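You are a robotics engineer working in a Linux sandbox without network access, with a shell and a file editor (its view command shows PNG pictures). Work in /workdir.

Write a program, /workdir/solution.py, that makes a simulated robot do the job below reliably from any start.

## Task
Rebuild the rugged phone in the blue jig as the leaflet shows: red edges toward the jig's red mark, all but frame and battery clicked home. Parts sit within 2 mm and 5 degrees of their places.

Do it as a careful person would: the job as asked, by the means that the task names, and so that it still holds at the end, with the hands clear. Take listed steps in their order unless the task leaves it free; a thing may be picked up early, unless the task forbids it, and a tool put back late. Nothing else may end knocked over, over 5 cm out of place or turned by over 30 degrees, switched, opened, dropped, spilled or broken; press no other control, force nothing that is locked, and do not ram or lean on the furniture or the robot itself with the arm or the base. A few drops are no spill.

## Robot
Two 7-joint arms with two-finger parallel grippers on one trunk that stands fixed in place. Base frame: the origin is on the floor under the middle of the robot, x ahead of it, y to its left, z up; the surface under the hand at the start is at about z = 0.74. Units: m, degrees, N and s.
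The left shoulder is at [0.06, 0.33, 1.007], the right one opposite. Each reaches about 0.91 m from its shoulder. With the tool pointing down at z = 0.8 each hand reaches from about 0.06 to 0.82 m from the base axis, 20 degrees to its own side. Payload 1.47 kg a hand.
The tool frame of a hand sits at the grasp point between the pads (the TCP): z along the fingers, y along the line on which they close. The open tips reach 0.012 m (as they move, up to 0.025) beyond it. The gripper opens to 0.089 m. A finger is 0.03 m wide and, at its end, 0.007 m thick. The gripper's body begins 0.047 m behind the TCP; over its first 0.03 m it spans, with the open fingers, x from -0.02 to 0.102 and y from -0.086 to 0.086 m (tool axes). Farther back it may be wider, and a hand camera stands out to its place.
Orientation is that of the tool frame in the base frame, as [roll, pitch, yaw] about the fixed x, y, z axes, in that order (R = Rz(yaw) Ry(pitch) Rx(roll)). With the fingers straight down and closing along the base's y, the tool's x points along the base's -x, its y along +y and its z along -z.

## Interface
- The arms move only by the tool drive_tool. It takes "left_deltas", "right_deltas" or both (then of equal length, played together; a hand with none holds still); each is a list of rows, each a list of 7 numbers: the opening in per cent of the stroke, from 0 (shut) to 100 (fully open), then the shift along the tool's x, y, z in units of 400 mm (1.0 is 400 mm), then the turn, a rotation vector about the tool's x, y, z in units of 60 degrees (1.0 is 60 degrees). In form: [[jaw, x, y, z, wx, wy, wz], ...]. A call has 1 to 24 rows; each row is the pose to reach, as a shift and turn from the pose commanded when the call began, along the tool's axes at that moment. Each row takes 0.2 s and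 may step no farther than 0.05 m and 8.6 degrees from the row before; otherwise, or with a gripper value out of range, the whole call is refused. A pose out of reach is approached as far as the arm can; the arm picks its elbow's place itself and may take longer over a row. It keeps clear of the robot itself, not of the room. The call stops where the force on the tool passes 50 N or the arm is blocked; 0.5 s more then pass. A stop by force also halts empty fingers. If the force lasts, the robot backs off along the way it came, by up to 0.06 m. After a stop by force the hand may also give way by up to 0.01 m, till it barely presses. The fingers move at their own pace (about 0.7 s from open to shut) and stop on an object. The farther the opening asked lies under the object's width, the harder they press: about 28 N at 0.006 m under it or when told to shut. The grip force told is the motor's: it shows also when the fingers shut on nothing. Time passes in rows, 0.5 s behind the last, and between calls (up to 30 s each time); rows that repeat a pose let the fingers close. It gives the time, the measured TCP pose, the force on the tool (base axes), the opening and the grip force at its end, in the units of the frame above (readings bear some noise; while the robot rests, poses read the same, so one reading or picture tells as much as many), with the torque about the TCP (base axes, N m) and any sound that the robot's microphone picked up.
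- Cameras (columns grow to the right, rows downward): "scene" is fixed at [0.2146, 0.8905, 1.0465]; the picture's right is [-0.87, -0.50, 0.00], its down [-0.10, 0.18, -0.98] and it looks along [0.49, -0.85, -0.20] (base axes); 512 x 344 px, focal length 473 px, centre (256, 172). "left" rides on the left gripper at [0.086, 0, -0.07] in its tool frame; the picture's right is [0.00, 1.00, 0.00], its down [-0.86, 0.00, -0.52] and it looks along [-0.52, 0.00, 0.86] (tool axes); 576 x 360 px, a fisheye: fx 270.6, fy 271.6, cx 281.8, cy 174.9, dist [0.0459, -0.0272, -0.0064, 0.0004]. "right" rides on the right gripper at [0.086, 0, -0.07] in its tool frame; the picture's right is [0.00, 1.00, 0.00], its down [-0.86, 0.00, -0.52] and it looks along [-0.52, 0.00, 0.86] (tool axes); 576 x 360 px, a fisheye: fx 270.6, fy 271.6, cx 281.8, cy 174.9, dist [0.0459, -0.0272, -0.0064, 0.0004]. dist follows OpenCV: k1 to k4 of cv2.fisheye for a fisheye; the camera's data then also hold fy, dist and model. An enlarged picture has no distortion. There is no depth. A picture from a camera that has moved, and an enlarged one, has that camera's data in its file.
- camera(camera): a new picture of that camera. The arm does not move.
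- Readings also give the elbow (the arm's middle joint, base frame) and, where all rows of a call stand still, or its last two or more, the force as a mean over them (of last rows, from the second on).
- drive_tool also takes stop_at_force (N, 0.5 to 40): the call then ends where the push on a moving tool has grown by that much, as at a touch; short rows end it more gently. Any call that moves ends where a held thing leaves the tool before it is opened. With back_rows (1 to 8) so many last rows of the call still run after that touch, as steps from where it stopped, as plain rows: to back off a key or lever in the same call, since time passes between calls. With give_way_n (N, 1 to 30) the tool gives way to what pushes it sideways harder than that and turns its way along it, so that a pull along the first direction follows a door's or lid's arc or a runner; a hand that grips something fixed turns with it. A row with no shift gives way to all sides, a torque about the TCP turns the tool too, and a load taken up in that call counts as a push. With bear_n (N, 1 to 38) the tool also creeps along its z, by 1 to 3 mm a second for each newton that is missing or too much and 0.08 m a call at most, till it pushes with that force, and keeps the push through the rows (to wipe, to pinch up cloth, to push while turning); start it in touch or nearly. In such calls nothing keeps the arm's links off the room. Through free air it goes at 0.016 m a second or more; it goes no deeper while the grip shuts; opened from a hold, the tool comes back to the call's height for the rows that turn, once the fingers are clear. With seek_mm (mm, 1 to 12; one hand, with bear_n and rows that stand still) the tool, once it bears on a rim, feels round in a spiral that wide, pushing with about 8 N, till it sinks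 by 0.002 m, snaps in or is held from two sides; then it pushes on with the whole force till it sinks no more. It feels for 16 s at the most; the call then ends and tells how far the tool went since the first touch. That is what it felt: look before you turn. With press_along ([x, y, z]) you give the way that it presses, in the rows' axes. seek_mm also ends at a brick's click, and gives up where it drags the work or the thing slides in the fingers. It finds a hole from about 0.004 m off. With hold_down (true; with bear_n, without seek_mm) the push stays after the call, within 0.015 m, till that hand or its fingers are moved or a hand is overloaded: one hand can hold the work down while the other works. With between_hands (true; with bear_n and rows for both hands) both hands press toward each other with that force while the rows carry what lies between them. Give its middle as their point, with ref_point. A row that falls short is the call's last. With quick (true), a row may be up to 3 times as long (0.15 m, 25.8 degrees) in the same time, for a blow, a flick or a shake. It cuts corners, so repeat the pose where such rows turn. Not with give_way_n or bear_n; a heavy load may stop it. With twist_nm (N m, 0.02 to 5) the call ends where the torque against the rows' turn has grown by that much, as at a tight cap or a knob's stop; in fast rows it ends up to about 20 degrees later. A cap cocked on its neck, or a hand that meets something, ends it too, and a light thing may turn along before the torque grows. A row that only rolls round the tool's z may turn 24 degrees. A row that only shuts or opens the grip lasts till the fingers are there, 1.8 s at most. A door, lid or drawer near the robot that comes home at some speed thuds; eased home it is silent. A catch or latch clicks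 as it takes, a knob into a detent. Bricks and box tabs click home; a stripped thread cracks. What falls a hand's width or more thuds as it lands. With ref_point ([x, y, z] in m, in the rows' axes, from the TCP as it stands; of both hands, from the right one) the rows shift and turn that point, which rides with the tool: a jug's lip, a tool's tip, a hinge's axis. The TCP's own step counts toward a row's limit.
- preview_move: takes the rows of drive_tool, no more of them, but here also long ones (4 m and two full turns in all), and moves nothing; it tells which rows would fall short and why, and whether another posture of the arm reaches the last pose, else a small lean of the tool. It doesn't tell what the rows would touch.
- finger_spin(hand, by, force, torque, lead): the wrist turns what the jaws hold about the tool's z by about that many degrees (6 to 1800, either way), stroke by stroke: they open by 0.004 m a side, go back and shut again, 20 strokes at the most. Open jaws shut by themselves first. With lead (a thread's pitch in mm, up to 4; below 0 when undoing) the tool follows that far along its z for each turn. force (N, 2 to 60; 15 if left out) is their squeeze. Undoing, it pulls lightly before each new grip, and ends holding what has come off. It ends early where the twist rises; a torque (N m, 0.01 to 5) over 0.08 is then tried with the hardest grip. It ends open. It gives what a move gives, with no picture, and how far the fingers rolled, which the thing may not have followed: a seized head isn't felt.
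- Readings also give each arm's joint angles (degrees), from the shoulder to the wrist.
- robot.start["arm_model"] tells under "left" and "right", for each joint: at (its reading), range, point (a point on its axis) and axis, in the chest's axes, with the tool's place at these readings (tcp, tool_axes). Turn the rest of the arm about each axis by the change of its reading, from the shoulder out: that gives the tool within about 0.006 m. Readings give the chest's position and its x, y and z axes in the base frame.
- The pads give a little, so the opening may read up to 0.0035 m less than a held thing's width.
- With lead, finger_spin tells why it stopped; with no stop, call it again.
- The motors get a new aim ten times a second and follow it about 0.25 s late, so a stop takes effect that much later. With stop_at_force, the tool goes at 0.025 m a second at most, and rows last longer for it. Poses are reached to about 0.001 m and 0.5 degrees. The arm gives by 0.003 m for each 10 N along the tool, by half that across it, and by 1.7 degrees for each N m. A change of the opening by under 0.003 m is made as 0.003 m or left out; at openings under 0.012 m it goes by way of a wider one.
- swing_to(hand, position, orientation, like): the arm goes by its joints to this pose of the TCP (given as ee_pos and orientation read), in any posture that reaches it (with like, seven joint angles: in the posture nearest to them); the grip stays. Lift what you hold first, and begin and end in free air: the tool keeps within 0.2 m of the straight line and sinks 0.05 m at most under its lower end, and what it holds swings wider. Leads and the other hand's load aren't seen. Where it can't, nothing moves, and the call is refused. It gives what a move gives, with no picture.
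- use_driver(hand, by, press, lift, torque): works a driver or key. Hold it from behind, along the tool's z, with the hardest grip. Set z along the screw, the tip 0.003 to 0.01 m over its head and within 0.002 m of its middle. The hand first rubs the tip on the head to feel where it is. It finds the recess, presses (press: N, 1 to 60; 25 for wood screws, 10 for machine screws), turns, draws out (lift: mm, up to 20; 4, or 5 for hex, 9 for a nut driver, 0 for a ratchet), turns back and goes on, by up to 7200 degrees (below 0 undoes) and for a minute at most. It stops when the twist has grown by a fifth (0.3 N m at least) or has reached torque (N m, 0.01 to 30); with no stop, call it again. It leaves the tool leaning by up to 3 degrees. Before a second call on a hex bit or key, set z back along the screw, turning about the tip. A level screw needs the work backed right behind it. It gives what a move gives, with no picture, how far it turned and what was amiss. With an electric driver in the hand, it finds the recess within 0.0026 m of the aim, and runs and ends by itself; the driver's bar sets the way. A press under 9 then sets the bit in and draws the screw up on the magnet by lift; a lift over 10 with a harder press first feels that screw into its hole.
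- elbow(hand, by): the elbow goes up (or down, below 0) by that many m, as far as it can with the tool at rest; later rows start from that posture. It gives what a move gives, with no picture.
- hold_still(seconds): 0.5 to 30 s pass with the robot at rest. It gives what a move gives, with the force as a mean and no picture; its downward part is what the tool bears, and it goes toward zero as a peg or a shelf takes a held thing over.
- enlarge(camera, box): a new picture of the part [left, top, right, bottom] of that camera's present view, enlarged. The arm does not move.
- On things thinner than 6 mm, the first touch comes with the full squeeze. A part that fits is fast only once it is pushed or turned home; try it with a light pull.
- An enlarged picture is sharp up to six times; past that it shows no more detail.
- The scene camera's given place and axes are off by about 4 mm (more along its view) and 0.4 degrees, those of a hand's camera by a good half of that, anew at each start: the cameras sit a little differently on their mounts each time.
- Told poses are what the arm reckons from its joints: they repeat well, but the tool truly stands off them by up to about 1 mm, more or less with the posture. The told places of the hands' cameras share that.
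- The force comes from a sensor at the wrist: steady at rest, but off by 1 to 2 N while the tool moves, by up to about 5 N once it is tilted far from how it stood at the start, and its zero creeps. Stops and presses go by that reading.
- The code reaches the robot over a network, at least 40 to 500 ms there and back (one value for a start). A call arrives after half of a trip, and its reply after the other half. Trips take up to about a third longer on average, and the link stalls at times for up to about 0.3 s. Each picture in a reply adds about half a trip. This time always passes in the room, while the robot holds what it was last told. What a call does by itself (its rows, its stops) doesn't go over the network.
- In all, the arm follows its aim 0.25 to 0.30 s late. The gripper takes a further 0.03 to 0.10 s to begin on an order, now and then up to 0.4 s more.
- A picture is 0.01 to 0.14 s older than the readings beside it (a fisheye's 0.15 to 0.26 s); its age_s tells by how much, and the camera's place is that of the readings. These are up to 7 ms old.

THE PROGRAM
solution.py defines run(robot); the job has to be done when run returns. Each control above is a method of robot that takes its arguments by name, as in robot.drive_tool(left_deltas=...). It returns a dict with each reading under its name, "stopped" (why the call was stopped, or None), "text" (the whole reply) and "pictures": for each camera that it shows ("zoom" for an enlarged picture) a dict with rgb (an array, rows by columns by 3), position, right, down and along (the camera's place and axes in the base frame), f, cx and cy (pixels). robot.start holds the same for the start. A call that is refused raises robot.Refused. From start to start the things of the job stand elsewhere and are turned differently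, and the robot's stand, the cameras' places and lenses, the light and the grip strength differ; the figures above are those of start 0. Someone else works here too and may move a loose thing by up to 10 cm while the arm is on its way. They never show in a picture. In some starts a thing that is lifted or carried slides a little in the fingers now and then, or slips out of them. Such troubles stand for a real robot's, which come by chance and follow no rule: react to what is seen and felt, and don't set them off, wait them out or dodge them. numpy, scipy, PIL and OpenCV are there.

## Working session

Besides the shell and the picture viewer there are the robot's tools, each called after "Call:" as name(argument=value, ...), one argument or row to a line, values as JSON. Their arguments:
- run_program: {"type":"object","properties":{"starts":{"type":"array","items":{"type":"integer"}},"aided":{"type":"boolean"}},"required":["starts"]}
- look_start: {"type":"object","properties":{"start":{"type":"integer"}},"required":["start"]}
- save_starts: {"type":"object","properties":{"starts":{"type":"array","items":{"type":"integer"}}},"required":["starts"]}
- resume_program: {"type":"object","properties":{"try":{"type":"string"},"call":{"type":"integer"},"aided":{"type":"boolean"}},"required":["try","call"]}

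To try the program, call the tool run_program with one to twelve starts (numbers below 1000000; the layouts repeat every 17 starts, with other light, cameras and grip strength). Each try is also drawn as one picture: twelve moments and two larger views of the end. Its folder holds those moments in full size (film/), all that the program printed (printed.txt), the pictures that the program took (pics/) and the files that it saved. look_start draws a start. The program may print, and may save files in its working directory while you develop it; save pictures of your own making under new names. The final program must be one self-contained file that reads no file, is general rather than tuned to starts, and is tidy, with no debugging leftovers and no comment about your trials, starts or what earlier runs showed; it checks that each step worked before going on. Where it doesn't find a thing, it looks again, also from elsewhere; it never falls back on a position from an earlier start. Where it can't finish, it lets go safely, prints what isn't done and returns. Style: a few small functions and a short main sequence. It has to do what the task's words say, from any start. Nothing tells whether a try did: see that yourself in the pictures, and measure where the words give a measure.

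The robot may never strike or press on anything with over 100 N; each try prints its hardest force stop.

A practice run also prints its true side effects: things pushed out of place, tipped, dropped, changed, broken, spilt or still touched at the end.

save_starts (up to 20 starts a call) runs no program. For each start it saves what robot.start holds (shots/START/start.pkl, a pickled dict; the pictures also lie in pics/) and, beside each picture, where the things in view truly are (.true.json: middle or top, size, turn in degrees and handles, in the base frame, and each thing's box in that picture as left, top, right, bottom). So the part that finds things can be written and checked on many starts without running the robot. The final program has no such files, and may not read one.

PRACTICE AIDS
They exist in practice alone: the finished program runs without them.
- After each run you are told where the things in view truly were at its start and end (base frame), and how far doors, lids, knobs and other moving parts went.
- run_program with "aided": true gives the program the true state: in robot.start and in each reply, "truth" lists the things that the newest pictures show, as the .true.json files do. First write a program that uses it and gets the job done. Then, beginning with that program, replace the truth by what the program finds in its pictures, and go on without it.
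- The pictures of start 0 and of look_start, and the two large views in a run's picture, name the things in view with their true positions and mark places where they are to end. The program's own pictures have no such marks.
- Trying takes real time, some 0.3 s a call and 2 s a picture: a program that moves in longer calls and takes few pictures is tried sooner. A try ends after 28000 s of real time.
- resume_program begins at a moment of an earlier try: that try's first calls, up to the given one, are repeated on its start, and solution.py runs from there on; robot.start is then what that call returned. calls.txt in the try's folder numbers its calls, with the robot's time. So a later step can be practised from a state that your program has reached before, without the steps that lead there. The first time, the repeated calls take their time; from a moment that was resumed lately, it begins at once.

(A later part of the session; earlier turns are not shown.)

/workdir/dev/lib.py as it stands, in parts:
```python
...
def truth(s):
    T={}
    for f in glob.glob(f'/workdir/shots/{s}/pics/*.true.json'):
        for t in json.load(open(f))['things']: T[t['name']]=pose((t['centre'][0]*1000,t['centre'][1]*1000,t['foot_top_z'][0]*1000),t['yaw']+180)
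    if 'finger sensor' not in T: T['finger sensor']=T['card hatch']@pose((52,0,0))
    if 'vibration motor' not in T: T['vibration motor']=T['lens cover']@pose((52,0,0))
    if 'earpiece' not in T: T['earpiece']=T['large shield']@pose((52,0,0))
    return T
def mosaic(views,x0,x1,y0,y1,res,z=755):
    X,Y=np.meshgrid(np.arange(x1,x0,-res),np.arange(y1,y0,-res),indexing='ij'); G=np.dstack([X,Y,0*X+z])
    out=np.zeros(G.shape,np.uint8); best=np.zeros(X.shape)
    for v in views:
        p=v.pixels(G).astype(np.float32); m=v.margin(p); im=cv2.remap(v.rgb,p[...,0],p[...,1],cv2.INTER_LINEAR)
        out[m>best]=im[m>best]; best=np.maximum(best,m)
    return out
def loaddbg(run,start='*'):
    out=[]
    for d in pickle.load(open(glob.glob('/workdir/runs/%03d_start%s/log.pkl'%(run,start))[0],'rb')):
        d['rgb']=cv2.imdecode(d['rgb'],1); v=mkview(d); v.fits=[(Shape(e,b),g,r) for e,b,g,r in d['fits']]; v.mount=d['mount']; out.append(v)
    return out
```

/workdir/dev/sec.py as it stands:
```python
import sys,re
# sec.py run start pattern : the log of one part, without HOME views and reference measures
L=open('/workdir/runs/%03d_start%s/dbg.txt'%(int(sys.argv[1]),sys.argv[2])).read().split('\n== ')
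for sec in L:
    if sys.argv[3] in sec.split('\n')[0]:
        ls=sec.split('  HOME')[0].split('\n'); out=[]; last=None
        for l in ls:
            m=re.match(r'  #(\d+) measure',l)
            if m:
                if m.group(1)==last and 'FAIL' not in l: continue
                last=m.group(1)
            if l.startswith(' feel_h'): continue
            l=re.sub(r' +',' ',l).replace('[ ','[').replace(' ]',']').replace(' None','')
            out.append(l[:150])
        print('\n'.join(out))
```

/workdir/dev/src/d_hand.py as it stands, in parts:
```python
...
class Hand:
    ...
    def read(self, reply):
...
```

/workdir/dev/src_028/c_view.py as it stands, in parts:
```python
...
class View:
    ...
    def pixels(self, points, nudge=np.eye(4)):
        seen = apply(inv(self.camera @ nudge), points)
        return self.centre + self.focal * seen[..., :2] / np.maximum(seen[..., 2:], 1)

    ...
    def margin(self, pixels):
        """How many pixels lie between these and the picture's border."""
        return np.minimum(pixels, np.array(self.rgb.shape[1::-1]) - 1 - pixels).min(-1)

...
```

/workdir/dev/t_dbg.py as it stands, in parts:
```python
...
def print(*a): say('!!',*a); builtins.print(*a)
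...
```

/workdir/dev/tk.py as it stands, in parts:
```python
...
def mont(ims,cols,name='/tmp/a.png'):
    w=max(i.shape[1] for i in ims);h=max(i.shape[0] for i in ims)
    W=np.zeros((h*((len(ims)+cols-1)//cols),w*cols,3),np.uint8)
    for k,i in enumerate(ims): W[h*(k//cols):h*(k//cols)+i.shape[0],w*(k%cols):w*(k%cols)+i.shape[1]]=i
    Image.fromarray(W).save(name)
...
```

Call:
run_program(
  starts=[1,6,9,16,13,12],
)

```text
start 1: the program ran to its end; ended at 1144 s after 742 calls; force stops 0; side effects: none; picture: runs/033_start1/film.png
truly, at the start (base frame, m): screen frame middle [0.433, 0.227, 0.744], turned 110.0 degrees; thick battery middle [0.749, 0.031, 0.755], turned -89.0 degrees; logic board middle [0.574, 0.03, 0.753], turned -89.0 degrees; charging board middle [0.659, 0.03, 0.753], turned -89.0 degrees; main camera middle [0.552, 0.416, 0.754], turned -88.0 degrees; wide camera middle [0.554, 0.365, 0.754], turned -88.0 degrees; large shield middle [0.61, 0.367, 0.753], turned -88.0 degrees; small shield middle [0.664, 0.421, 0.753], turned -88.0 degrees; loudspeaker middle [0.666, 0.369, 0.754], turned -88.0 degrees; back shell middle [0.709, 0.196, 0.747], turned -119.0 degrees; lens cover middle [0.721, 0.371, 0.753], turned -88.0 degrees; card hatch middle [0.777, 0.373, 0.753], turned -88.0 degrees; pot lid middle [0.525, 0.55, 0.744], turned -90.0 degrees; screw pot middle [0.556, 0.497, 0.752], turned -90.0 degrees; stage clip middle [0.374, -0.17, 0.759], turned 180.0 degrees; pot lid middle [0.586, 0.55, 0.744], turned -90.0 degrees
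truly, at the end (base frame, m): screen frame middle [0.575, 0.21, 0.756], turned -90.0 degrees; thick battery middle [0.576, 0.2, 0.762], turned -90.0 degrees; logic board middle [0.575, 0.254, 0.761], turned -90.0 degrees; charging board middle [0.575, 0.155, 0.761], turned -90.0 degrees; main camera middle [0.589, 0.267, 0.765], turned -90.0 degrees; large shield middle [0.586, 0.242, 0.764], turned -90.0 degrees; small shield middle [0.56, 0.242, 0.764], turned -90.0 degrees; loudspeaker middle [0.586, 0.155, 0.765], turned -90.0 degrees; back shell middle [0.575, 0.21, 0.765], turned -90.0 degrees; lens cover middle [0.581, 0.267, 0.774], turned -90.0 degrees; card hatch middle [0.575, 0.164, 0.774], turned -90.0 degrees; eyepiece middle [0.39, -0.274, 0.765], turned -90.0 degrees; eyepiece middle [0.39, -0.334, 0.765], turned -90.0 degrees; screw pot middle [0.556, 0.497, 0.752], turned -90.0 degrees; pillar cap middle [0.305, -0.32, 0.748], turned -90.0 degrees; stop collar middle [0.305, -0.255, 0.747], turned -90.0 degrees
thick battery: the hand was stopped on its way
back shell: it is not where it was seen

start 6: the program ran to its end; ended at 1075 s after 615 calls; force stops 0; side effects: none; picture: runs/033_start6/film.png
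truly, at the start (base frame, m): screen frame middle [0.418, 0.213, 0.744], turned 59.0 degrees; thick battery middle [0.671, 0.028, 0.755], turned -89.0 degrees; logic board middle [0.496, 0.025, 0.753], turned -89.0 degrees; charging board middle [0.581, 0.026, 0.753], turned -89.0 degrees; main camera middle [0.487, 0.429, 0.754], turned -91.0 degrees; wide camera middle [0.487, 0.377, 0.754], turned -91.0 degrees; earpiece middle [0.543, 0.428, 0.754], turned -91.0 degrees; large shield middle [0.543, 0.376, 0.753], turned -91.0 degrees; small shield middle [0.599, 0.428, 0.753], turned -91.0 degrees; loudspeaker middle [0.599, 0.376, 0.754], turned -91.0 degrees; back shell middle [0.712, 0.249, 0.747], turned -95.0 degrees; lens cover middle [0.655, 0.375, 0.753], turned -91.0 degrees; finger sensor middle [0.711, 0.426, 0.753], turned -91.0 degrees; card hatch middle [0.711, 0.374, 0.753], turned -91.0 degrees; microscope head middle [0.564, -0.085, 0.8], turned -90.0 degrees; narrow parts board middle [0.586, 0.026, 0.745], turned -89.0 degrees
truly, at the end (base frame, m): screen frame middle [0.525, 0.21, 0.756], turned -90.0 degrees; thick battery middle [0.525, 0.2, 0.762], turned -90.0 degrees; logic board middle [0.525, 0.254, 0.761], turned -90.0 degrees; charging board middle [0.525, 0.155, 0.761], turned -90.0 degrees; main camera middle [0.539, 0.267, 0.765], turned -89.0 degrees; wide camera middle [0.522, 0.267, 0.765], turned -90.0 degrees; large shield middle [0.536, 0.242, 0.764], turned -90.0 degrees; small shield middle [0.51, 0.242, 0.764], turned -90.0 degrees; loudspeaker middle [0.536, 0.155, 0.765], turned -90.0 degrees; back shell middle [0.525, 0.21, 0.765], turned -90.0 degrees; lens cover middle [0.531, 0.267, 0.774], turned -90.0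 degrees; finger sensor middle [0.525, 0.236, 0.774], turned -91.0 degrees; card hatch middle [0.525, 0.164, 0.774], turned -90.0 degrees; screw pot middle [0.506, 0.497, 0.752], turned -90.0 degrees; eyepiece middle [0.34, -0.274, 0.765], turned -90.0 degrees; eyepiece middle [0.34, -0.334, 0.765], turned -90.0 degrees

start 9: the program ran to its end; ended at 1249 s after 697 calls; force stops 0; side effects: none; picture: runs/033_start9/film.png
truly, at the start (base frame, m): screen frame middle [0.44, 0.231, 0.744], turned -57.0 degrees; thick battery middle [0.755, 0.07, 0.755], turned -90.0 degrees; logic board middle [0.58, 0.07, 0.753], turned -90.0 degrees; charging board middle [0.665, 0.07, 0.753], turned -90.0 degrees; main camera middle [0.563, 0.469, 0.754], turned -87.0 degrees; wide camera middle [0.566, 0.417, 0.754], turned -87.0 degrees; earpiece middle [0.619, 0.471, 0.754], turned -87.0 degrees; large shield middle [0.622, 0.419, 0.753], turned -87.0 degrees; small shield middle [0.675, 0.474, 0.753], turned -87.0 degrees; loudspeaker middle [0.678, 0.422, 0.754], turned -87.0 degrees; back shell middle [0.709, 0.222, 0.747], turned -28.0 degrees; lens cover middle [0.734, 0.425, 0.753], turned -87.0 degrees; card hatch middle [0.789, 0.428, 0.753], turned -87.0 degrees; microscope head middle [0.614, -0.035, 0.8], turned -90.0 degrees; stage clip middle [0.374, -0.12, 0.759], turned 180.0 degrees; pillar middle [0.77, -0.04, 0.837], turned -90.0 degrees
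truly, at the end (base frame, m): screen frame middle [0.576, 0.26, 0.756], turned -90.0 degrees; thick battery middle [0.576, 0.249, 0.762], turned -90.0 degrees; logic board middle [0.576, 0.304, 0.761], turned -90.0 degrees; charging board middle [0.576, 0.205, 0.761], turned -90.0 degrees; main camera middle [0.59, 0.317, 0.765], turned -90.0 degrees; large shield middle [0.587, 0.292, 0.764], turned -90.0 degrees; loudspeaker middle [0.587, 0.205, 0.765], turned -90.0 degrees; back shell middle [0.576, 0.26, 0.765], turned -90.0 degrees; lens cover middle [0.582, 0.317, 0.774], turned -90.0 degrees; card hatch middle [0.576, 0.214, 0.774], turned -90.0 degrees; eyepiece middle [0.39, -0.284, 0.765], turned -90.0 degrees; pillar cap middle [0.305, -0.27, 0.748], turned -90.0 degrees; eyepiece middle [0.39, -0.224, 0.765], turned -90.0 degrees; stop collar middle [0.305, -0.205, 0.747], turned -90.0 degrees; screw pot middle [0.556, 0.547, 0.752], turned -90.0 degrees; stage clip middle [0.374, -0.166, 0.759], turned 180.0 degrees

start 16: the program ran to its end; ended at 1087 s after 604 calls; force stops 0; side effects: none; picture: runs/033_start16/film.png
truly, at the start (base frame, m): screen frame middle [0.388, 0.239, 0.744], turned 96.0 degrees; thick battery middle [0.631, 0.069, 0.755], turned -90.0 degrees; logic board middle [0.456, 0.069, 0.753], turned -90.0 degrees; charging board middle [0.541, 0.069, 0.753], turned -90.0 degrees; main camera middle [0.503, 0.469, 0.754], turned -92.0 degrees; wide camera middle [0.502, 0.417, 0.754], turned -92.0 degrees; earpiece middle [0.559, 0.467, 0.754], turned -92.0 degrees; large shield middle [0.558, 0.415, 0.753], turned -92.0 degrees; small shield middle [0.615, 0.465, 0.753], turned -92.0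 degrees; loudspeaker middle [0.614, 0.413, 0.754], turned -92.0 degrees; back shell middle [0.691, 0.222, 0.747], turned -5.0 degrees; lens cover middle [0.67, 0.412, 0.753], turned -92.0 degrees; card hatch middle [0.726, 0.41, 0.753], turned -92.0 degrees; microscope head middle [0.564, -0.035, 0.8], turned -90.0 degrees; screw pot middle [0.506, 0.547, 0.752], turned -90.0 degrees; pot lid middle [0.475, 0.6, 0.744], turned -90.0 degrees
truly, at the end (base frame, m): screen frame middle [0.525, 0.259, 0.756], turned -90.0 degrees; thick battery middle [0.525, 0.249, 0.762], turned -90.0 degrees; logic board middle [0.525, 0.303, 0.761], turned -90.0 degrees; charging board middle [0.525, 0.204, 0.761], turned -90.0 degrees; main camera middle [0.539, 0.316, 0.765], turned -90.0 degrees; wide camera middle [0.523, 0.317, 0.765], turned -90.0 degrees; earpiece middle [0.508, 0.317, 0.765], turned -90.0 degrees; large shield middle [0.536, 0.291, 0.764], turned -90.0 degrees; small shield middle [0.51, 0.292, 0.764], turned -90.0 degrees; loudspeaker middle [0.536, 0.205, 0.765], turned -90.0 degrees; back shell middle [0.525, 0.259, 0.765], turned -90.0 degrees; lens cover middle [0.531, 0.316, 0.774], turned -90.0 degrees; finger sensor middle [0.525, 0.285, 0.774], turned -92.0 degrees; card hatch middle [0.525, 0.213, 0.774], turned -90.0 degrees; eyepiece middle [0.34, -0.284, 0.765], turned -90.0 degrees; eyepiece middle [0.34, -0.224, 0.765], turned -90.0 degrees

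start 13: the program ran to its end; ended at 489 s after 288 calls; force stops 6, the hardest at 149 N; side effects: none; picture: runs/033_start13/film.png
truly, at the start (base frame, m): screen frame middle [0.636, 0.182, 0.744], turned -93.0 degrees; thick battery middle [0.616, 0.034, 0.755], turned -89.0 degrees; logic board middle [0.441, 0.03, 0.753], turned -89.0 degrees; charging board middle [0.526, 0.032, 0.753], turned -89.0 degrees; main camera middle [0.491, 0.395, 0.754], turned -83.0 degrees; wide camera middle [0.497, 0.344, 0.754], turned -83.0 degrees; earpiece middle [0.546, 0.403, 0.754], turned -83.0 degrees; large shield middle [0.553, 0.351, 0.753], turned -83.0 degrees; small shield middle [0.602, 0.41, 0.753], turned -83.0 degrees; loudspeaker middle [0.609, 0.358, 0.754], turned -83.0 degrees; vibration motor middle [0.657, 0.417, 0.754], turned -83.0 degrees; back shell middle [0.732, 0.2, 0.747], turned -92.0 degrees; lens cover middle [0.664, 0.365, 0.753], turned -83.0 degrees; finger sensor middle [0.713, 0.424, 0.753], turned -83.0 degrees; card hatch middle [0.72, 0.372, 0.753], turned -83.0 degrees; microscope head middle [0.564, -0.085, 0.8], turned -90.0 degrees
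truly, at the end (base frame, m): screen frame middle [0.525, 0.21, 0.756], turned -90.0 degrees; thick battery middle [0.616, 0.034, 0.755], turned -89.0 degrees; logic board middle [0.525, 0.254, 0.761], turned -90.0 degrees; charging board middle [0.525, 0.155, 0.761], turned -90.0 degrees; main camera middle [0.491, 0.395, 0.754], turned -83.0 degrees; wide camera middle [0.522, 0.267, 0.765], turned -90.0 degrees; earpiece middle [0.508, 0.267, 0.765], turned -90.0 degrees; large shield middle [0.553, 0.351, 0.753], turned -83.0 degrees; small shield middle [0.602, 0.41, 0.753], turned -83.0 degrees; loudspeaker middle [0.609, 0.358, 0.754], turned -83.0 degrees; vibration motor middle [0.657, 0.417, 0.754], turned -83.0 degrees; back shell middle [0.732, 0.2, 0.747], turned -92.0 degrees; lens cover middle [0.664, 0.365, 0.753], turned -83.0 degrees; finger sensor middle [0.713, 0.424, 0.753], turned -83.0 degrees; card hatch middle [0.72, 0.372, 0.753], turned -83.0 degrees; screw pot middle [0.506, 0.497, 0.752], turned -90.0 degrees
main camera: the hand was stopped on its way
main camera: the hand was stopped on its way
main camera: the hand was stopped on its way
main camera: the hand was stopped on its way
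main camera: the hand was stopped on its way
main camera: the hand was stopped on its way
Stopped: the main camera could not be fitted. Not fitted: main camera, large shield, small shield, vibration motor, loudspeaker, thick battery, back shell, lens cover, finger sensor, card hatch.

start 12: the program ran to its end; ended at 1162 s after 704 calls; force stops 0; side effects: none; picture: runs/033_start12/film.png
truly, at the start (base frame, m): screen frame middle [0.727, 0.229, 0.744], turned 93.0 degrees; thick battery middle [0.804, 0.05, 0.755], turned -88.0 degrees; logic board middle [0.629, 0.043, 0.753], turned -88.0 degrees; charging board middle [0.714, 0.046, 0.753], turned -88.0 degrees; main camera middle [0.522, 0.403, 0.754], turned -88.0 degrees; wide camera middle [0.524, 0.351, 0.754], turned -88.0 degrees; earpiece middle [0.578, 0.405, 0.754], turned -88.0 degrees; large shield middle [0.58, 0.353, 0.753], turned -88.0 degrees; small shield middle [0.634, 0.407, 0.753], turned -88.0 degrees; loudspeaker middle [0.636, 0.355, 0.754], turned -88.0 degrees; back shell middle [0.814, 0.186, 0.747], turned -88.0 degrees; lens cover middle [0.692, 0.356, 0.753], turned -88.0 degrees; finger sensor middle [0.746, 0.41, 0.753], turned -88.0 degrees; card hatch middle [0.748, 0.358, 0.753], turned -88.0 degrees; stage clip middle [0.424, -0.17, 0.759], turned 180.0 degrees; microscope head middle [0.664, -0.085, 0.8], turned -90.0 degrees
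truly, at the end (base frame, m): screen frame middle [0.626, 0.21, 0.756], turned -90.0 degrees; thick battery middle [0.626, 0.199, 0.762], turned -90.0 degrees; logic board middle [0.626, 0.254, 0.761], turned -90.0 degrees; charging board middle [0.626, 0.155, 0.761], turned -90.0 degrees; main camera middle [0.64, 0.267, 0.765], turned -89.0 degrees; earpiece middle [0.609, 0.267, 0.765], turned -90.0 degrees; large shield middle [0.637, 0.242, 0.764], turned -90.0 degrees; small shield middle [0.611, 0.242, 0.764], turned -89.0 degrees; loudspeaker middle [0.637, 0.155, 0.765], turned -90.0 degrees; back shell middle [0.626, 0.21, 0.765], turned -90.0 degrees; lens cover middle [0.632, 0.267, 0.774], turned -90.0 degrees; finger sensor middle [0.626, 0.236, 0.774], turned -88.0 degrees; card hatch middle [0.626, 0.164, 0.774], turned -90.0 degrees; pillar cap middle [0.355, -0.32, 0.748], turned -90.0 degrees; stop collar middle [0.355, -0.255, 0.747], turned -90.0 degrees; eyepiece middle [0.44, -0.274, 0.765], turned -90.0 degrees
screen frame: the hand was stopped on its way
screen frame: the hand was stopped on its way
```

```bash
cd /workdir/dev; python sec.py 33 13 earpiece | tail -12; python sec.py 33 13 "main cam" | head -50; tail -12 ../runs/033_start13/calls.txt | cut -c1-250
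```

```text
 t362 [507.3 266.9 790. 0.1 0.1 -0.] F [0.1 0.6 1.] w12.8 touch
 #48 measure [508.12 266.47 763.71 90.15 0.04 -0.02] d [0.17 -0.29 0. 0.] 0.68 0.64
 miss 0.78 [-0.68 -0.32 1.33 0.25 0.08 -0.02]
 press earpiece t366 J [42. 14. -34. 132. 14. 37. -2.]
 #49 measure [508.23 266.74 763.6 90.03 -0.03 0.04] d [-0.41 -0.43 0.01 0.12] 0.76 0.78
 miss 0.44 [-0.3 -0.33 1.28 -0.03 0.02 0.02]
 t375 [508.4 266.8 793.5 89.9 -0.2 0.] F [0. 0.2 1.1] w0.0 touch
 t376 [508.8 266.9 793.3 89.9 -0.2 0.] F [-1.2 0.6 4.8] w0.0
 t378 [508.7 267.2 793.2 89.9 -0.3 -0.2] F [-0.6 0. 6.7] w0.0
 t380 [508.6 266.8 793.1 89.9 -0.2 -0.3] F [-0.4 1. 8.6] w0.0
 t381 [508.2 266.8 792. 89.9 -0.3 -0.3] F [-1.4 0.7 10.8] w0.0 heard: snap

install main camera t384 J [57. 18. -49. 131. 22. 39. 82.]
 rec all 0.41 [886. 580. 751. 94.] | 0.40 [877. 126. 751. 87.] | 0.39 [835. 541. 751. 94.] | 0.38 [886. 531. 751. 101.]
 rec #50 0.38 [886. 562. 751. 86.]
 rec #51 0.36 [876. 138. 751. 92.]
 rec #52 0.39 [835. 538. 751. 94.]
 rec #53 0.32 [886. 525. 751. 89.]
 stage main camera t401 J [20. 8. -43. 116. 32. 32. -46.]
 pick main camera t405 J [16. -41. 7. 159. -13. 33. 32.] -90 26
 t409 [818.9 524.7 826.2 4.3 26. -0.1] F [-1. 1.3 2.6] w5.6 the force on the tool passed its limit at 62 N (the readings are from 
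!! main camera: the hand was stopped on its way
 rec #55 0.39 [846. 544. 751. 91.]
 stage main camera t415 J [-18. 6. -5. 116. 24. 30. -41.]
 pick main camera t419 J [-4. -45. 28. 159. 15. 34. 11.] -90 32
 t423 [820. 526.9 827.2 0.8 31.3 -0.] F [-2.5 0.5 2.1] w5.6 the force on the tool passed its limit at 105 N (the readings are from
!! main camera: the hand was stopped on its way
 rec #57 0.39 [846. 545. 751. 92.]
 stage main camera t429 J [-52. 8. 30. 116. 16. 29. -36.]
 pick main camera t433 J [-24. -56. 46. 157. 44. 42. -9.] -90 32
 t437 [821.5 529.5 829. 1.3 30.7 -0.3] F [-3.4 1.2 5.1] w5.6 the force on the tool passed its limit at 115 N (the readings are from
!! main camera: the hand was stopped on its way
 rec #59 0.38 [844. 545. 751. 93.]
 stage main camera t444 J [-91. 20. 72. 116. -13. 29. -15.]
 pick main camera t448 J [-132. 43. 157. 156. -44. 44. 55.] -90 32
 t452 [820.6 528.7 827.4 2.3 31.4 0.1] F [-2.5 2.1 4.5] w6.0 the force on the tool passed its limit at 146 N (the readings are from
!! main camera: the hand was stopped on its way
 rec #61 0.39 [844. 545. 751. 89.]
 stage main camera t459 J [-94. 25. 76. 116. -22. 30. -10.]
 pick main camera t463 J [-134. 43. 159. 157. -42. 43. 53.] -90 32
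 t467 [819.8 522.9 826.3 -0.7 31. -0.3] F [-3.7 -0.4 4.] w5.2 the force on the tool passed its limit at 141 N (the readings are from
!! main camera: the hand was stopped on its way
 rec #63 0.39 [843. 546. 751. 94.]
 stage main camera t473 J [-91. 20. 72. 116. -12. 29. -16.]
 pick main camera t477 J [-133. 43. 158. 156. -43. 44. 54.] -90 32
 t481 [820. 528.4 826.4 4. 31.2 -0.1] F [-3.6 0.3 4.1] w6.0 the force on the tool passed its limit at 149 N (the readings are from
!! main camera: the hand was stopped on its way
!! Stopped: the main camera could not be fitted. Not fitted: main camera, large shield, small shield, vibration motor, loudspeaker, thick battery, bac
real 367.2165582180023 cpu 33.032605722

277 462.7 s enlarge
278 467.1 s drive_tool
279 468.6 s drive_tool
280 470.3 s drive_tool
281 473.0 s drive_tool
282 473.1 s enlarge
283 476.7 s drive_tool
284 476.9 s enlarge
285 481.4 s drive_tool
286 483.7 s drive_tool
287 485.4 s drive_tool
288 489.2 s drive_tool
```

View /workdir/runs/033_start13/film.png

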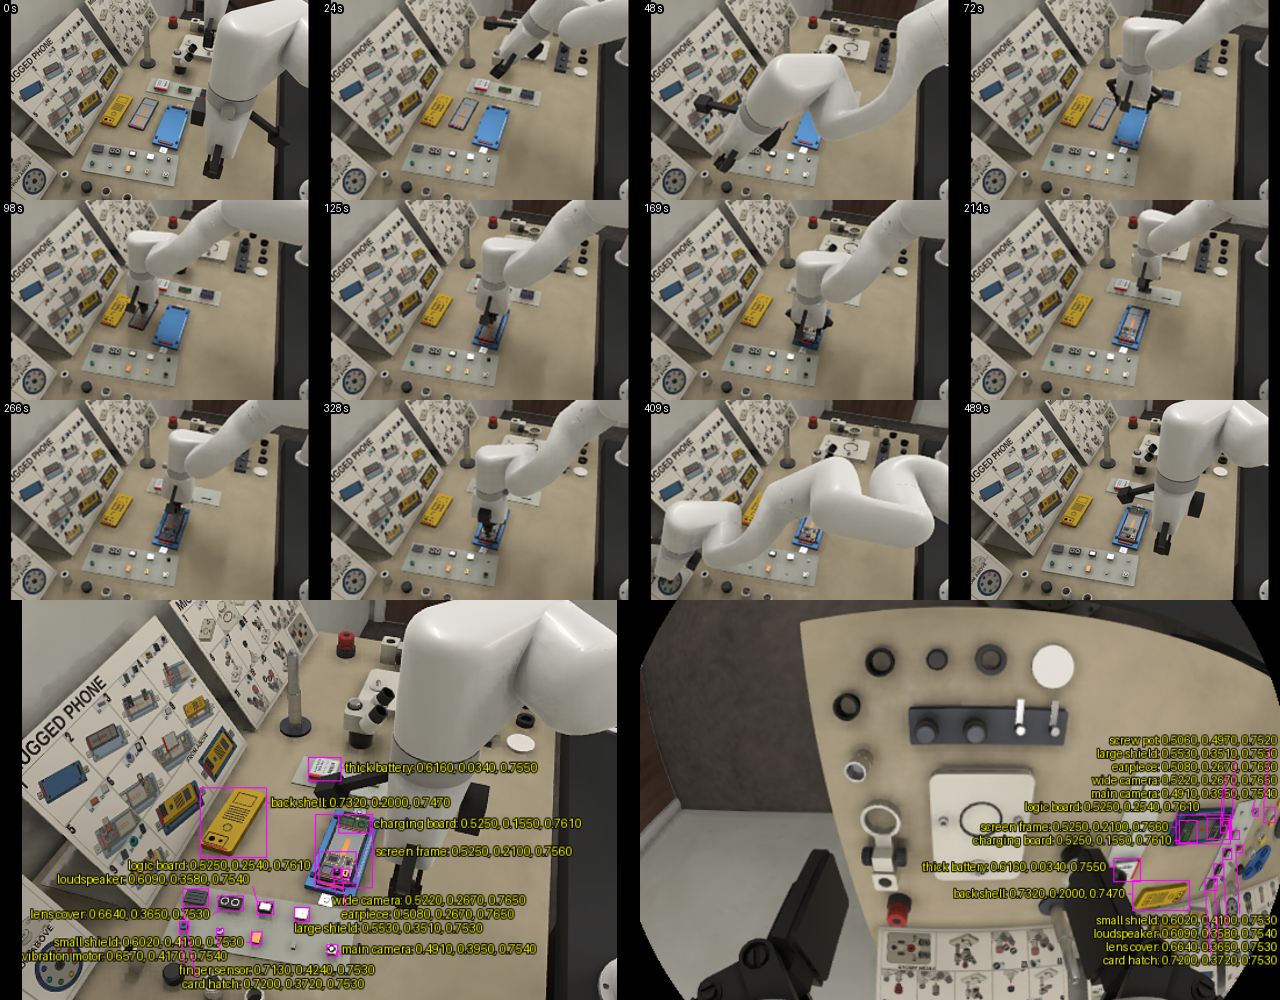

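```bash
cd /workdir/dev; cat lib.py sd.py; grep -h "rec " ../runs/033_start13/dbg.txt | head -20
```

```text
import glob,pickle
exec(''.join(open(f).read() for f in sorted(glob.glob('/workdir/dev/src/*.py'))))
from tk import mont,gam,grid
np.set_printoptions(suppress=True,precision=2,linewidth=200)
def mkview(d,mount=np.eye(4)):
    if 'camera' in d:
        c=d['camera']; p=dict(rgb=d['rgb'],f=d['f'],cx=d['centre'][0]+.5,cy=d['centre'][1]+.5,position=c[:3,3]/1000,right=c[:3,0],down=c[:3,1],along=c[:3,2]); v=View(p,d['hand'],d['opening'],mount)
    else:
        H=np.eye(4)
        if 'tcp' in d: H[:3,:3]=d['R']; H[:3,3]=d['tcp']; H=H@FLIP
        else:
            A=np.array([d['right'],d['down'],d['along']]); H[:3,:3]=A.T@LENS_AXES; H[:3,3]=np.array(d['position'])*1000-H[:3,:3]@LENS
        v=View(d,H,d.get('w',88.7),mount)
    v.tag=d.get('tag'); return v
def loadlog(run,mount=np.eye(4)): return [mkview(d,mount) for d in pickle.load(open(glob.glob('/workdir/runs/%03d_*/log.pkl'%run)[0],'rb'))]
def six(m): return np.r_[m[:3,3],angles(m)]
def draw(v,items,scale=1.0,others=()):
    im=cv2.resize(gam(v.rgb),None,fx=scale,fy=scale,interpolation=cv2.INTER_CUBIC if scale>1 else cv2.INTER_AREA)
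    for k,(s,m) in enumerate(items):
        e=s.edges[v.visible(s,m,[o for o in list(items)+list(others) if o[0] is not s])]
        for q in (v.pixels(apply(m,e[:,:3]))+.5)*scale-.5: cv2.circle(im,tuple(int(a*16) for a in q),12,[(0,255,0),(255,0,255),(0,255,255)][k%3],-1,cv2.LINE_AA,4)
    cv2.putText(im,str(v.tag),(4,14),0,0.45,(255,255,0),1)
    return im
import json
def loadrun(run,start,mount=np.eye(4)): return [mkview(d,mount) for d in pickle.load(open('/workdir/runs/%03d_start%d/log.pkl'%(run,start),'rb'))]
def truth(s):
    T={}
    for f in glob.glob(f'/workdir/shots/{s}/pics/*.true.json'):
        for t in json.load(open(f))['things']: T[t['name']]=pose((t['centre'][0]*1000,t['centre'][1]*1000,t['foot_top_z'][0]*1000),t['yaw']+180)
    if 'finger sensor' not in T: T['finger sensor']=T['card hatch']@pose((52,0,0))
    if 'vibration motor' not in T: T['vibration motor']=T['lens cover']@pose((52,0,0))
    if 'earpiece' not in T: T['earpiece']=T['large shield']@pose((52,0,0))
    return T
def mosaic(views,x0,x1,y0,y1,res,z=755):
    X,Y=np.meshgrid(np.arange(x1,x0,-res),np.arange(y1,y0,-res),indexing='ij'); G=np.dstack([X,Y,0*X+z])
    out=np.zeros(G.shape,np.uint8); best=np.zeros(X.shape)
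    for v in views:
        p=v.pixels(G).astype(np.float32); m=v.margin(p); im=cv2.remap(v.rgb,p[...,0],p[...,1],cv2.INTER_LINEAR)
        out[m>best]=im[m>best]; best=np.maximum(best,m)
    return out
def loaddbg(run,start='*'):
    out=[]
    for d in pickle.load(open(glob.glob('/workdir/runs/%03d_start%s/log.pkl'%(run,start))[0],'rb')):
        d['rgb']=cv2.imdecode(d['rgb'],1); v=mkview(d); v.fits=[(Shape(e,b),g,r) for e,b,g,r in d['fits']]; v.mount=d['mount']; out.append(v)
    return out
from lib import *
import sys
V=loaddbg(int(sys.argv[1]),sys.argv[2]); cols=int(sys.argv[3]); size=int(sys.argv[4])
mont([draw(V[abs(int(i))],[(s,r) for s,g,r in V[int(i)].fits] if int(i)>0 else [],size/576) for i in sys.argv[5:]],cols)
  rec all 0.63 [524. 210. 751. -90.] | 0.22 [526. 146. 751. -88.] | 0.13 [664. 590. 751. -19.] | 0.12 [526. 272. 751. -92.]
  rec #16 0.84 [524. 209. 751.  90.]
  rec all 0.74 [636. 182. 740.  88.] | 0.32 [638. 226. 740. -94.] | 0.28 [768. 550. 740. -90.] | 0.28 [ 864.  -70.  740. -177.]
  rec #21 0.84 [636. 182. 740.  87.]
  rec all 0.54 [441.  31. 751.  90.] | 0.23 [466.  32. 751. -86.] | 0.21 [419.  31. 751.  82.] | 0.18 [439.  11. 751. 176.]
  rec #26 0.65 [441.  30. 751.  92.]
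  rec all 0.56 [527.  34. 751.  90.] | 0.31 [549.  34. 751. -90.] | 0.29 [502.  35. 751.  86.] | 0.23 [ 512.   19.  751. -176.]
  rec #31 0.69 [526.  32. 751.  92.]
  rec all 0.52 [497. 343. 751.  94.] | 0.43 [864. 316. 751.  64.] | 0.39 [871. 313. 751.  64.] | 0.31 [840. 386. 751.  74.]
  rec #38 0.75 [497. 342. 751.  95.]
  rec #39 0.33 [862. 321. 751.  72.]
  rec #40 0.33 [862. 322. 751.  84.]
  rec all 0.68 [546. 402. 751.  99.] | 0.28 [904. 333. 751.  72.] | 0.24 [910. 391. 751.  81.] | 0.20 [637. 511. 751. 153.]
  rec #45 0.84 [546. 401. 751.  96.]
  rec all 0.41 [886. 580. 751.  94.] | 0.40 [877. 126. 751.  87.] | 0.39 [835. 541. 751.  94.] | 0.38 [886. 531. 751. 101.]
  rec #50 0.38 [886. 562. 751.  86.]
  rec #51 0.36 [876. 138. 751.  92.]
  rec #52 0.39 [835. 538. 751.  94.]
  rec #53 0.32 [886. 525. 751.  89.]
  rec #55 0.39 [846. 544. 751.  91.]
```

```bash
cd /workdir/dev; for s in 1 6 9 16 12; do echo == $s; python - <<E
import re
for sec in open('/workdir/runs/033_start$s/dbg.txt').read().split('\n== ')[1:]:
    name=' '.join(sec.split()[1:3])
    al=[l for l in sec.split('\n') if l.startswith('  rec all')]
    one=re.findall(r'rec #\d+ ([-\d.]+)',sec)
    print('%-16s'%name, ' '.join(re.findall(r'(-?0\.\d\d) \[',al[0])), '|',' '.join(one), ' '.join(l[:40] for l in sec.split('\n') if l.startswith('!!')))
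E
done
```

```text
== 1
screen frame     0.70 0.31 0.29 0.29 | 0.77 
logic board      0.50 0.18 0.18 0.12 | 0.63 
charging board   0.66 0.24 0.14 0.09 | 0.57 
wide camera      0.58 0.44 0.25 0.24 | 0.77 0.24 
earpiece t298    0.69 0.36 0.24 0.23 | 0.84 
main camera      0.43 0.40 0.38 0.32 | 0.39 0.58 0.03 0.17 
large shield     0.60 0.45 0.42 0.34 | 0.69 0.43 
small shield     0.45 0.20 0.17 0.16 | 0.75 
vibration motor  0.50 0.14 0.11 0.11 | 0.75 
loudspeaker t581 0.80 0.32 0.30 0.30 | 0.85 
thick battery    0.86 0.50 0.49 0.49 | 0.82 0.89 0.81 !! thick battery: the hand was stopped o
back shell       0.60 0.23 0.18 0.18 | 0.72 -0.05 0.75 0.73 !! back shell: it is not where it was se
lens cover       0.72 0.33 0.33 0.26 | 0.79 
finger sensor    0.71 0.34 0.24 0.11 | 0.84 0.93 
card hatch       0.66 0.35 0.32 0.32 | 0.73 0.80 
== 6
screen frame     0.68 0.32 0.31 0.31 | 0.83 
logic board      0.51 0.22 0.22 0.19 | 0.65 
charging board   0.63 0.26 0.24 0.13 | 0.71 
wide camera      0.52 0.44 0.41 0.33 | 0.76 0.35 0.34 
earpiece t358    0.57 0.32 0.22 0.21 | 0.81 
main camera      0.51 0.43 0.40 0.40 | 0.61 0.37 0.38 0.33 
large shield     0.59 0.39 0.38 0.34 | 0.72 
small shield     0.56 0.31 0.18 0.17 | 0.76 
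vibration motor  0.66 0.21 0.21 0.19 | 0.79 
loudspeaker t672 0.77 0.44 0.38 0.37 | 0.88 
thick battery    0.81 0.50 0.48 0.47 | 0.84 
back shell       0.57 0.25 0.19 0.15 | 0.73 
lens cover       0.79 0.34 0.33 0.31 | 0.81 
finger sensor    0.71 0.24 0.22 0.17 | 0.88 
card hatch       0.67 0.33 0.33 0.33 | 0.72 
== 9
screen frame     0.68 0.31 0.30 0.28 | 0.84 
logic board      0.54 0.23 0.21 0.18 | 0.66 
charging board   0.60 0.30 0.27 0.16 | 0.57 
wide camera      0.43 0.36 0.31 0.31 | 0.75 0.28 0.20 0.25 
earpiece t370    0.71 0.26 0.17 0.15 | 0.84 
main camera      0.66 0.34 0.33 0.32 | 0.61 
large shield     0.47 0.38 0.38 0.35 | 0.67 0.39 0.45 0.37 
small shield     0.61 0.17 0.16 0.11 | 0.72 
vibration motor  0.68 0.16 0.10 0.10 | 0.72 
loudspeaker t727 0.66 0.33 0.32 0.31 | 0.87 
thick battery    0.83 0.54 0.50 0.49 | 0.81 0.86 
back shell       0.61 0.24 0.21 0.16 | 0.74 
lens cover       0.65 0.28 0.27 0.27 | 0.80 
finger sensor    0.81 0.43 0.25 0.14 | 0.84 0.90 
card hatch       0.66 0.42 0.31 0.30 | 0.73 0.77 
== 16
screen frame     0.69 0.32 0.29 0.29 | 0.77 
logic board      0.54 0.25 0.25 0.20 | 0.63 
charging board   0.61 0.32 0.28 0.26 | 0.69 
wide camera      0.44 0.41 0.40 0.34 | 0.77 0.33 0.34 0.29 
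earpiece t370    0.69 0.34 0.24 0.23 | 0.79 
main camera      0.56 0.39 0.36 0.31 | 0.60 
large shield     0.53 0.41 0.41 0.31 | 0.70 0.50 0.42 
small shield     0.65 0.21 0.17 0.16 | 0.74 
vibration motor  0.74 0.19 0.16 0.11 | 0.82 
loudspeaker t691 0.75 0.37 0.34 0.33 | 0.86 
thick battery    0.77 0.64 0.48 0.47 | 0.82 -0.15 
back shell       0.57 0.28 0.20 0.15 | 0.72 
lens cover       0.75 0.32 0.31 0.26 | 0.83 
finger sensor    0.82 0.25 0.21 0.19 | 0.85 
card hatch       0.65 0.45 0.33 0.32 | 0.76 
== 12
screen frame     0.70 0.30 0.29 0.28 | 0.81 0.73 0.79 !! screen frame: the hand was stopped on !! screen frame: the hand was stopped on
logic board      0.53 0.21 0.17 0.14 | 0.68 
charging board   0.65 0.28 0.24 0.20 | 0.54 0.51 
wide camera      0.59 0.23 0.21 0.21 | 0.76 
earpiece t443    0.70 0.21 0.21 0.21 | 0.84 
main camera      0.45 0.35 0.26 0.25 | 0.58 0.05 
large shield     0.61 0.42 0.32 0.31 | 0.67 
small shield     0.65 0.19 0.14 0.13 | 0.72 
vibration motor  0.61 0.15 0.07 0.07 | 0.75 
loudspeaker t735 0.81 0.41 0.35 0.30 | 0.91 
thick battery    0.79 0.63 0.58 0.51 | 0.73 0.85 
back shell       0.59 0.21 0.20 0.15 | 0.74 0.73 
lens cover       0.75 0.32 0.31 0.27 | 0.82 
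finger sensor    0.85 0.12 0.07 0.04 | 0.86 
card hatch       0.66 0.35 0.34 0.31 | 0.72 
```

```bash
cd /workdir/dev; cat > /tmp/v.py <<'E'
import sys; sys.path.insert(0,'/workdir/dev')
from lib import *
ims=[]
for name in ('main camera','wide camera'):
  for close in (0,1):
    for s in (1,6,9,16,12,13):
        V=loaddbg(33,s); T=truth(s)[name]; p=T[:3,3]
        vs=V[:16] if not close else [v for v in V if 'camera install' in v.tag and v.margin(v.pixels(p))>150][-1:] or V[:16]
        if close and name=='wide camera': vs=[v for v in V if 'camera install' in v.tag and v.margin(v.pixels(p))>150][:1]
        im=mosaic(vs,p[0]-16,p[0]+16,p[1]-16,p[1]+16,0.15,757); ims.append(im)
mont(ims,6)
E
python /tmp/v.py; cp /tmp/a.png /tmp/b.png; cat > /tmp/v.py <<'E'
import sys; sys.path.insert(0,'/workdir/dev')
from lib import *
mont([mosaic(loaddbg(33,s)[:16],230,950,-100,620,1.6) for s in (1,6,9,16,12,13)],3)
E
python /tmp/v.py
```

```text
(no output)
```

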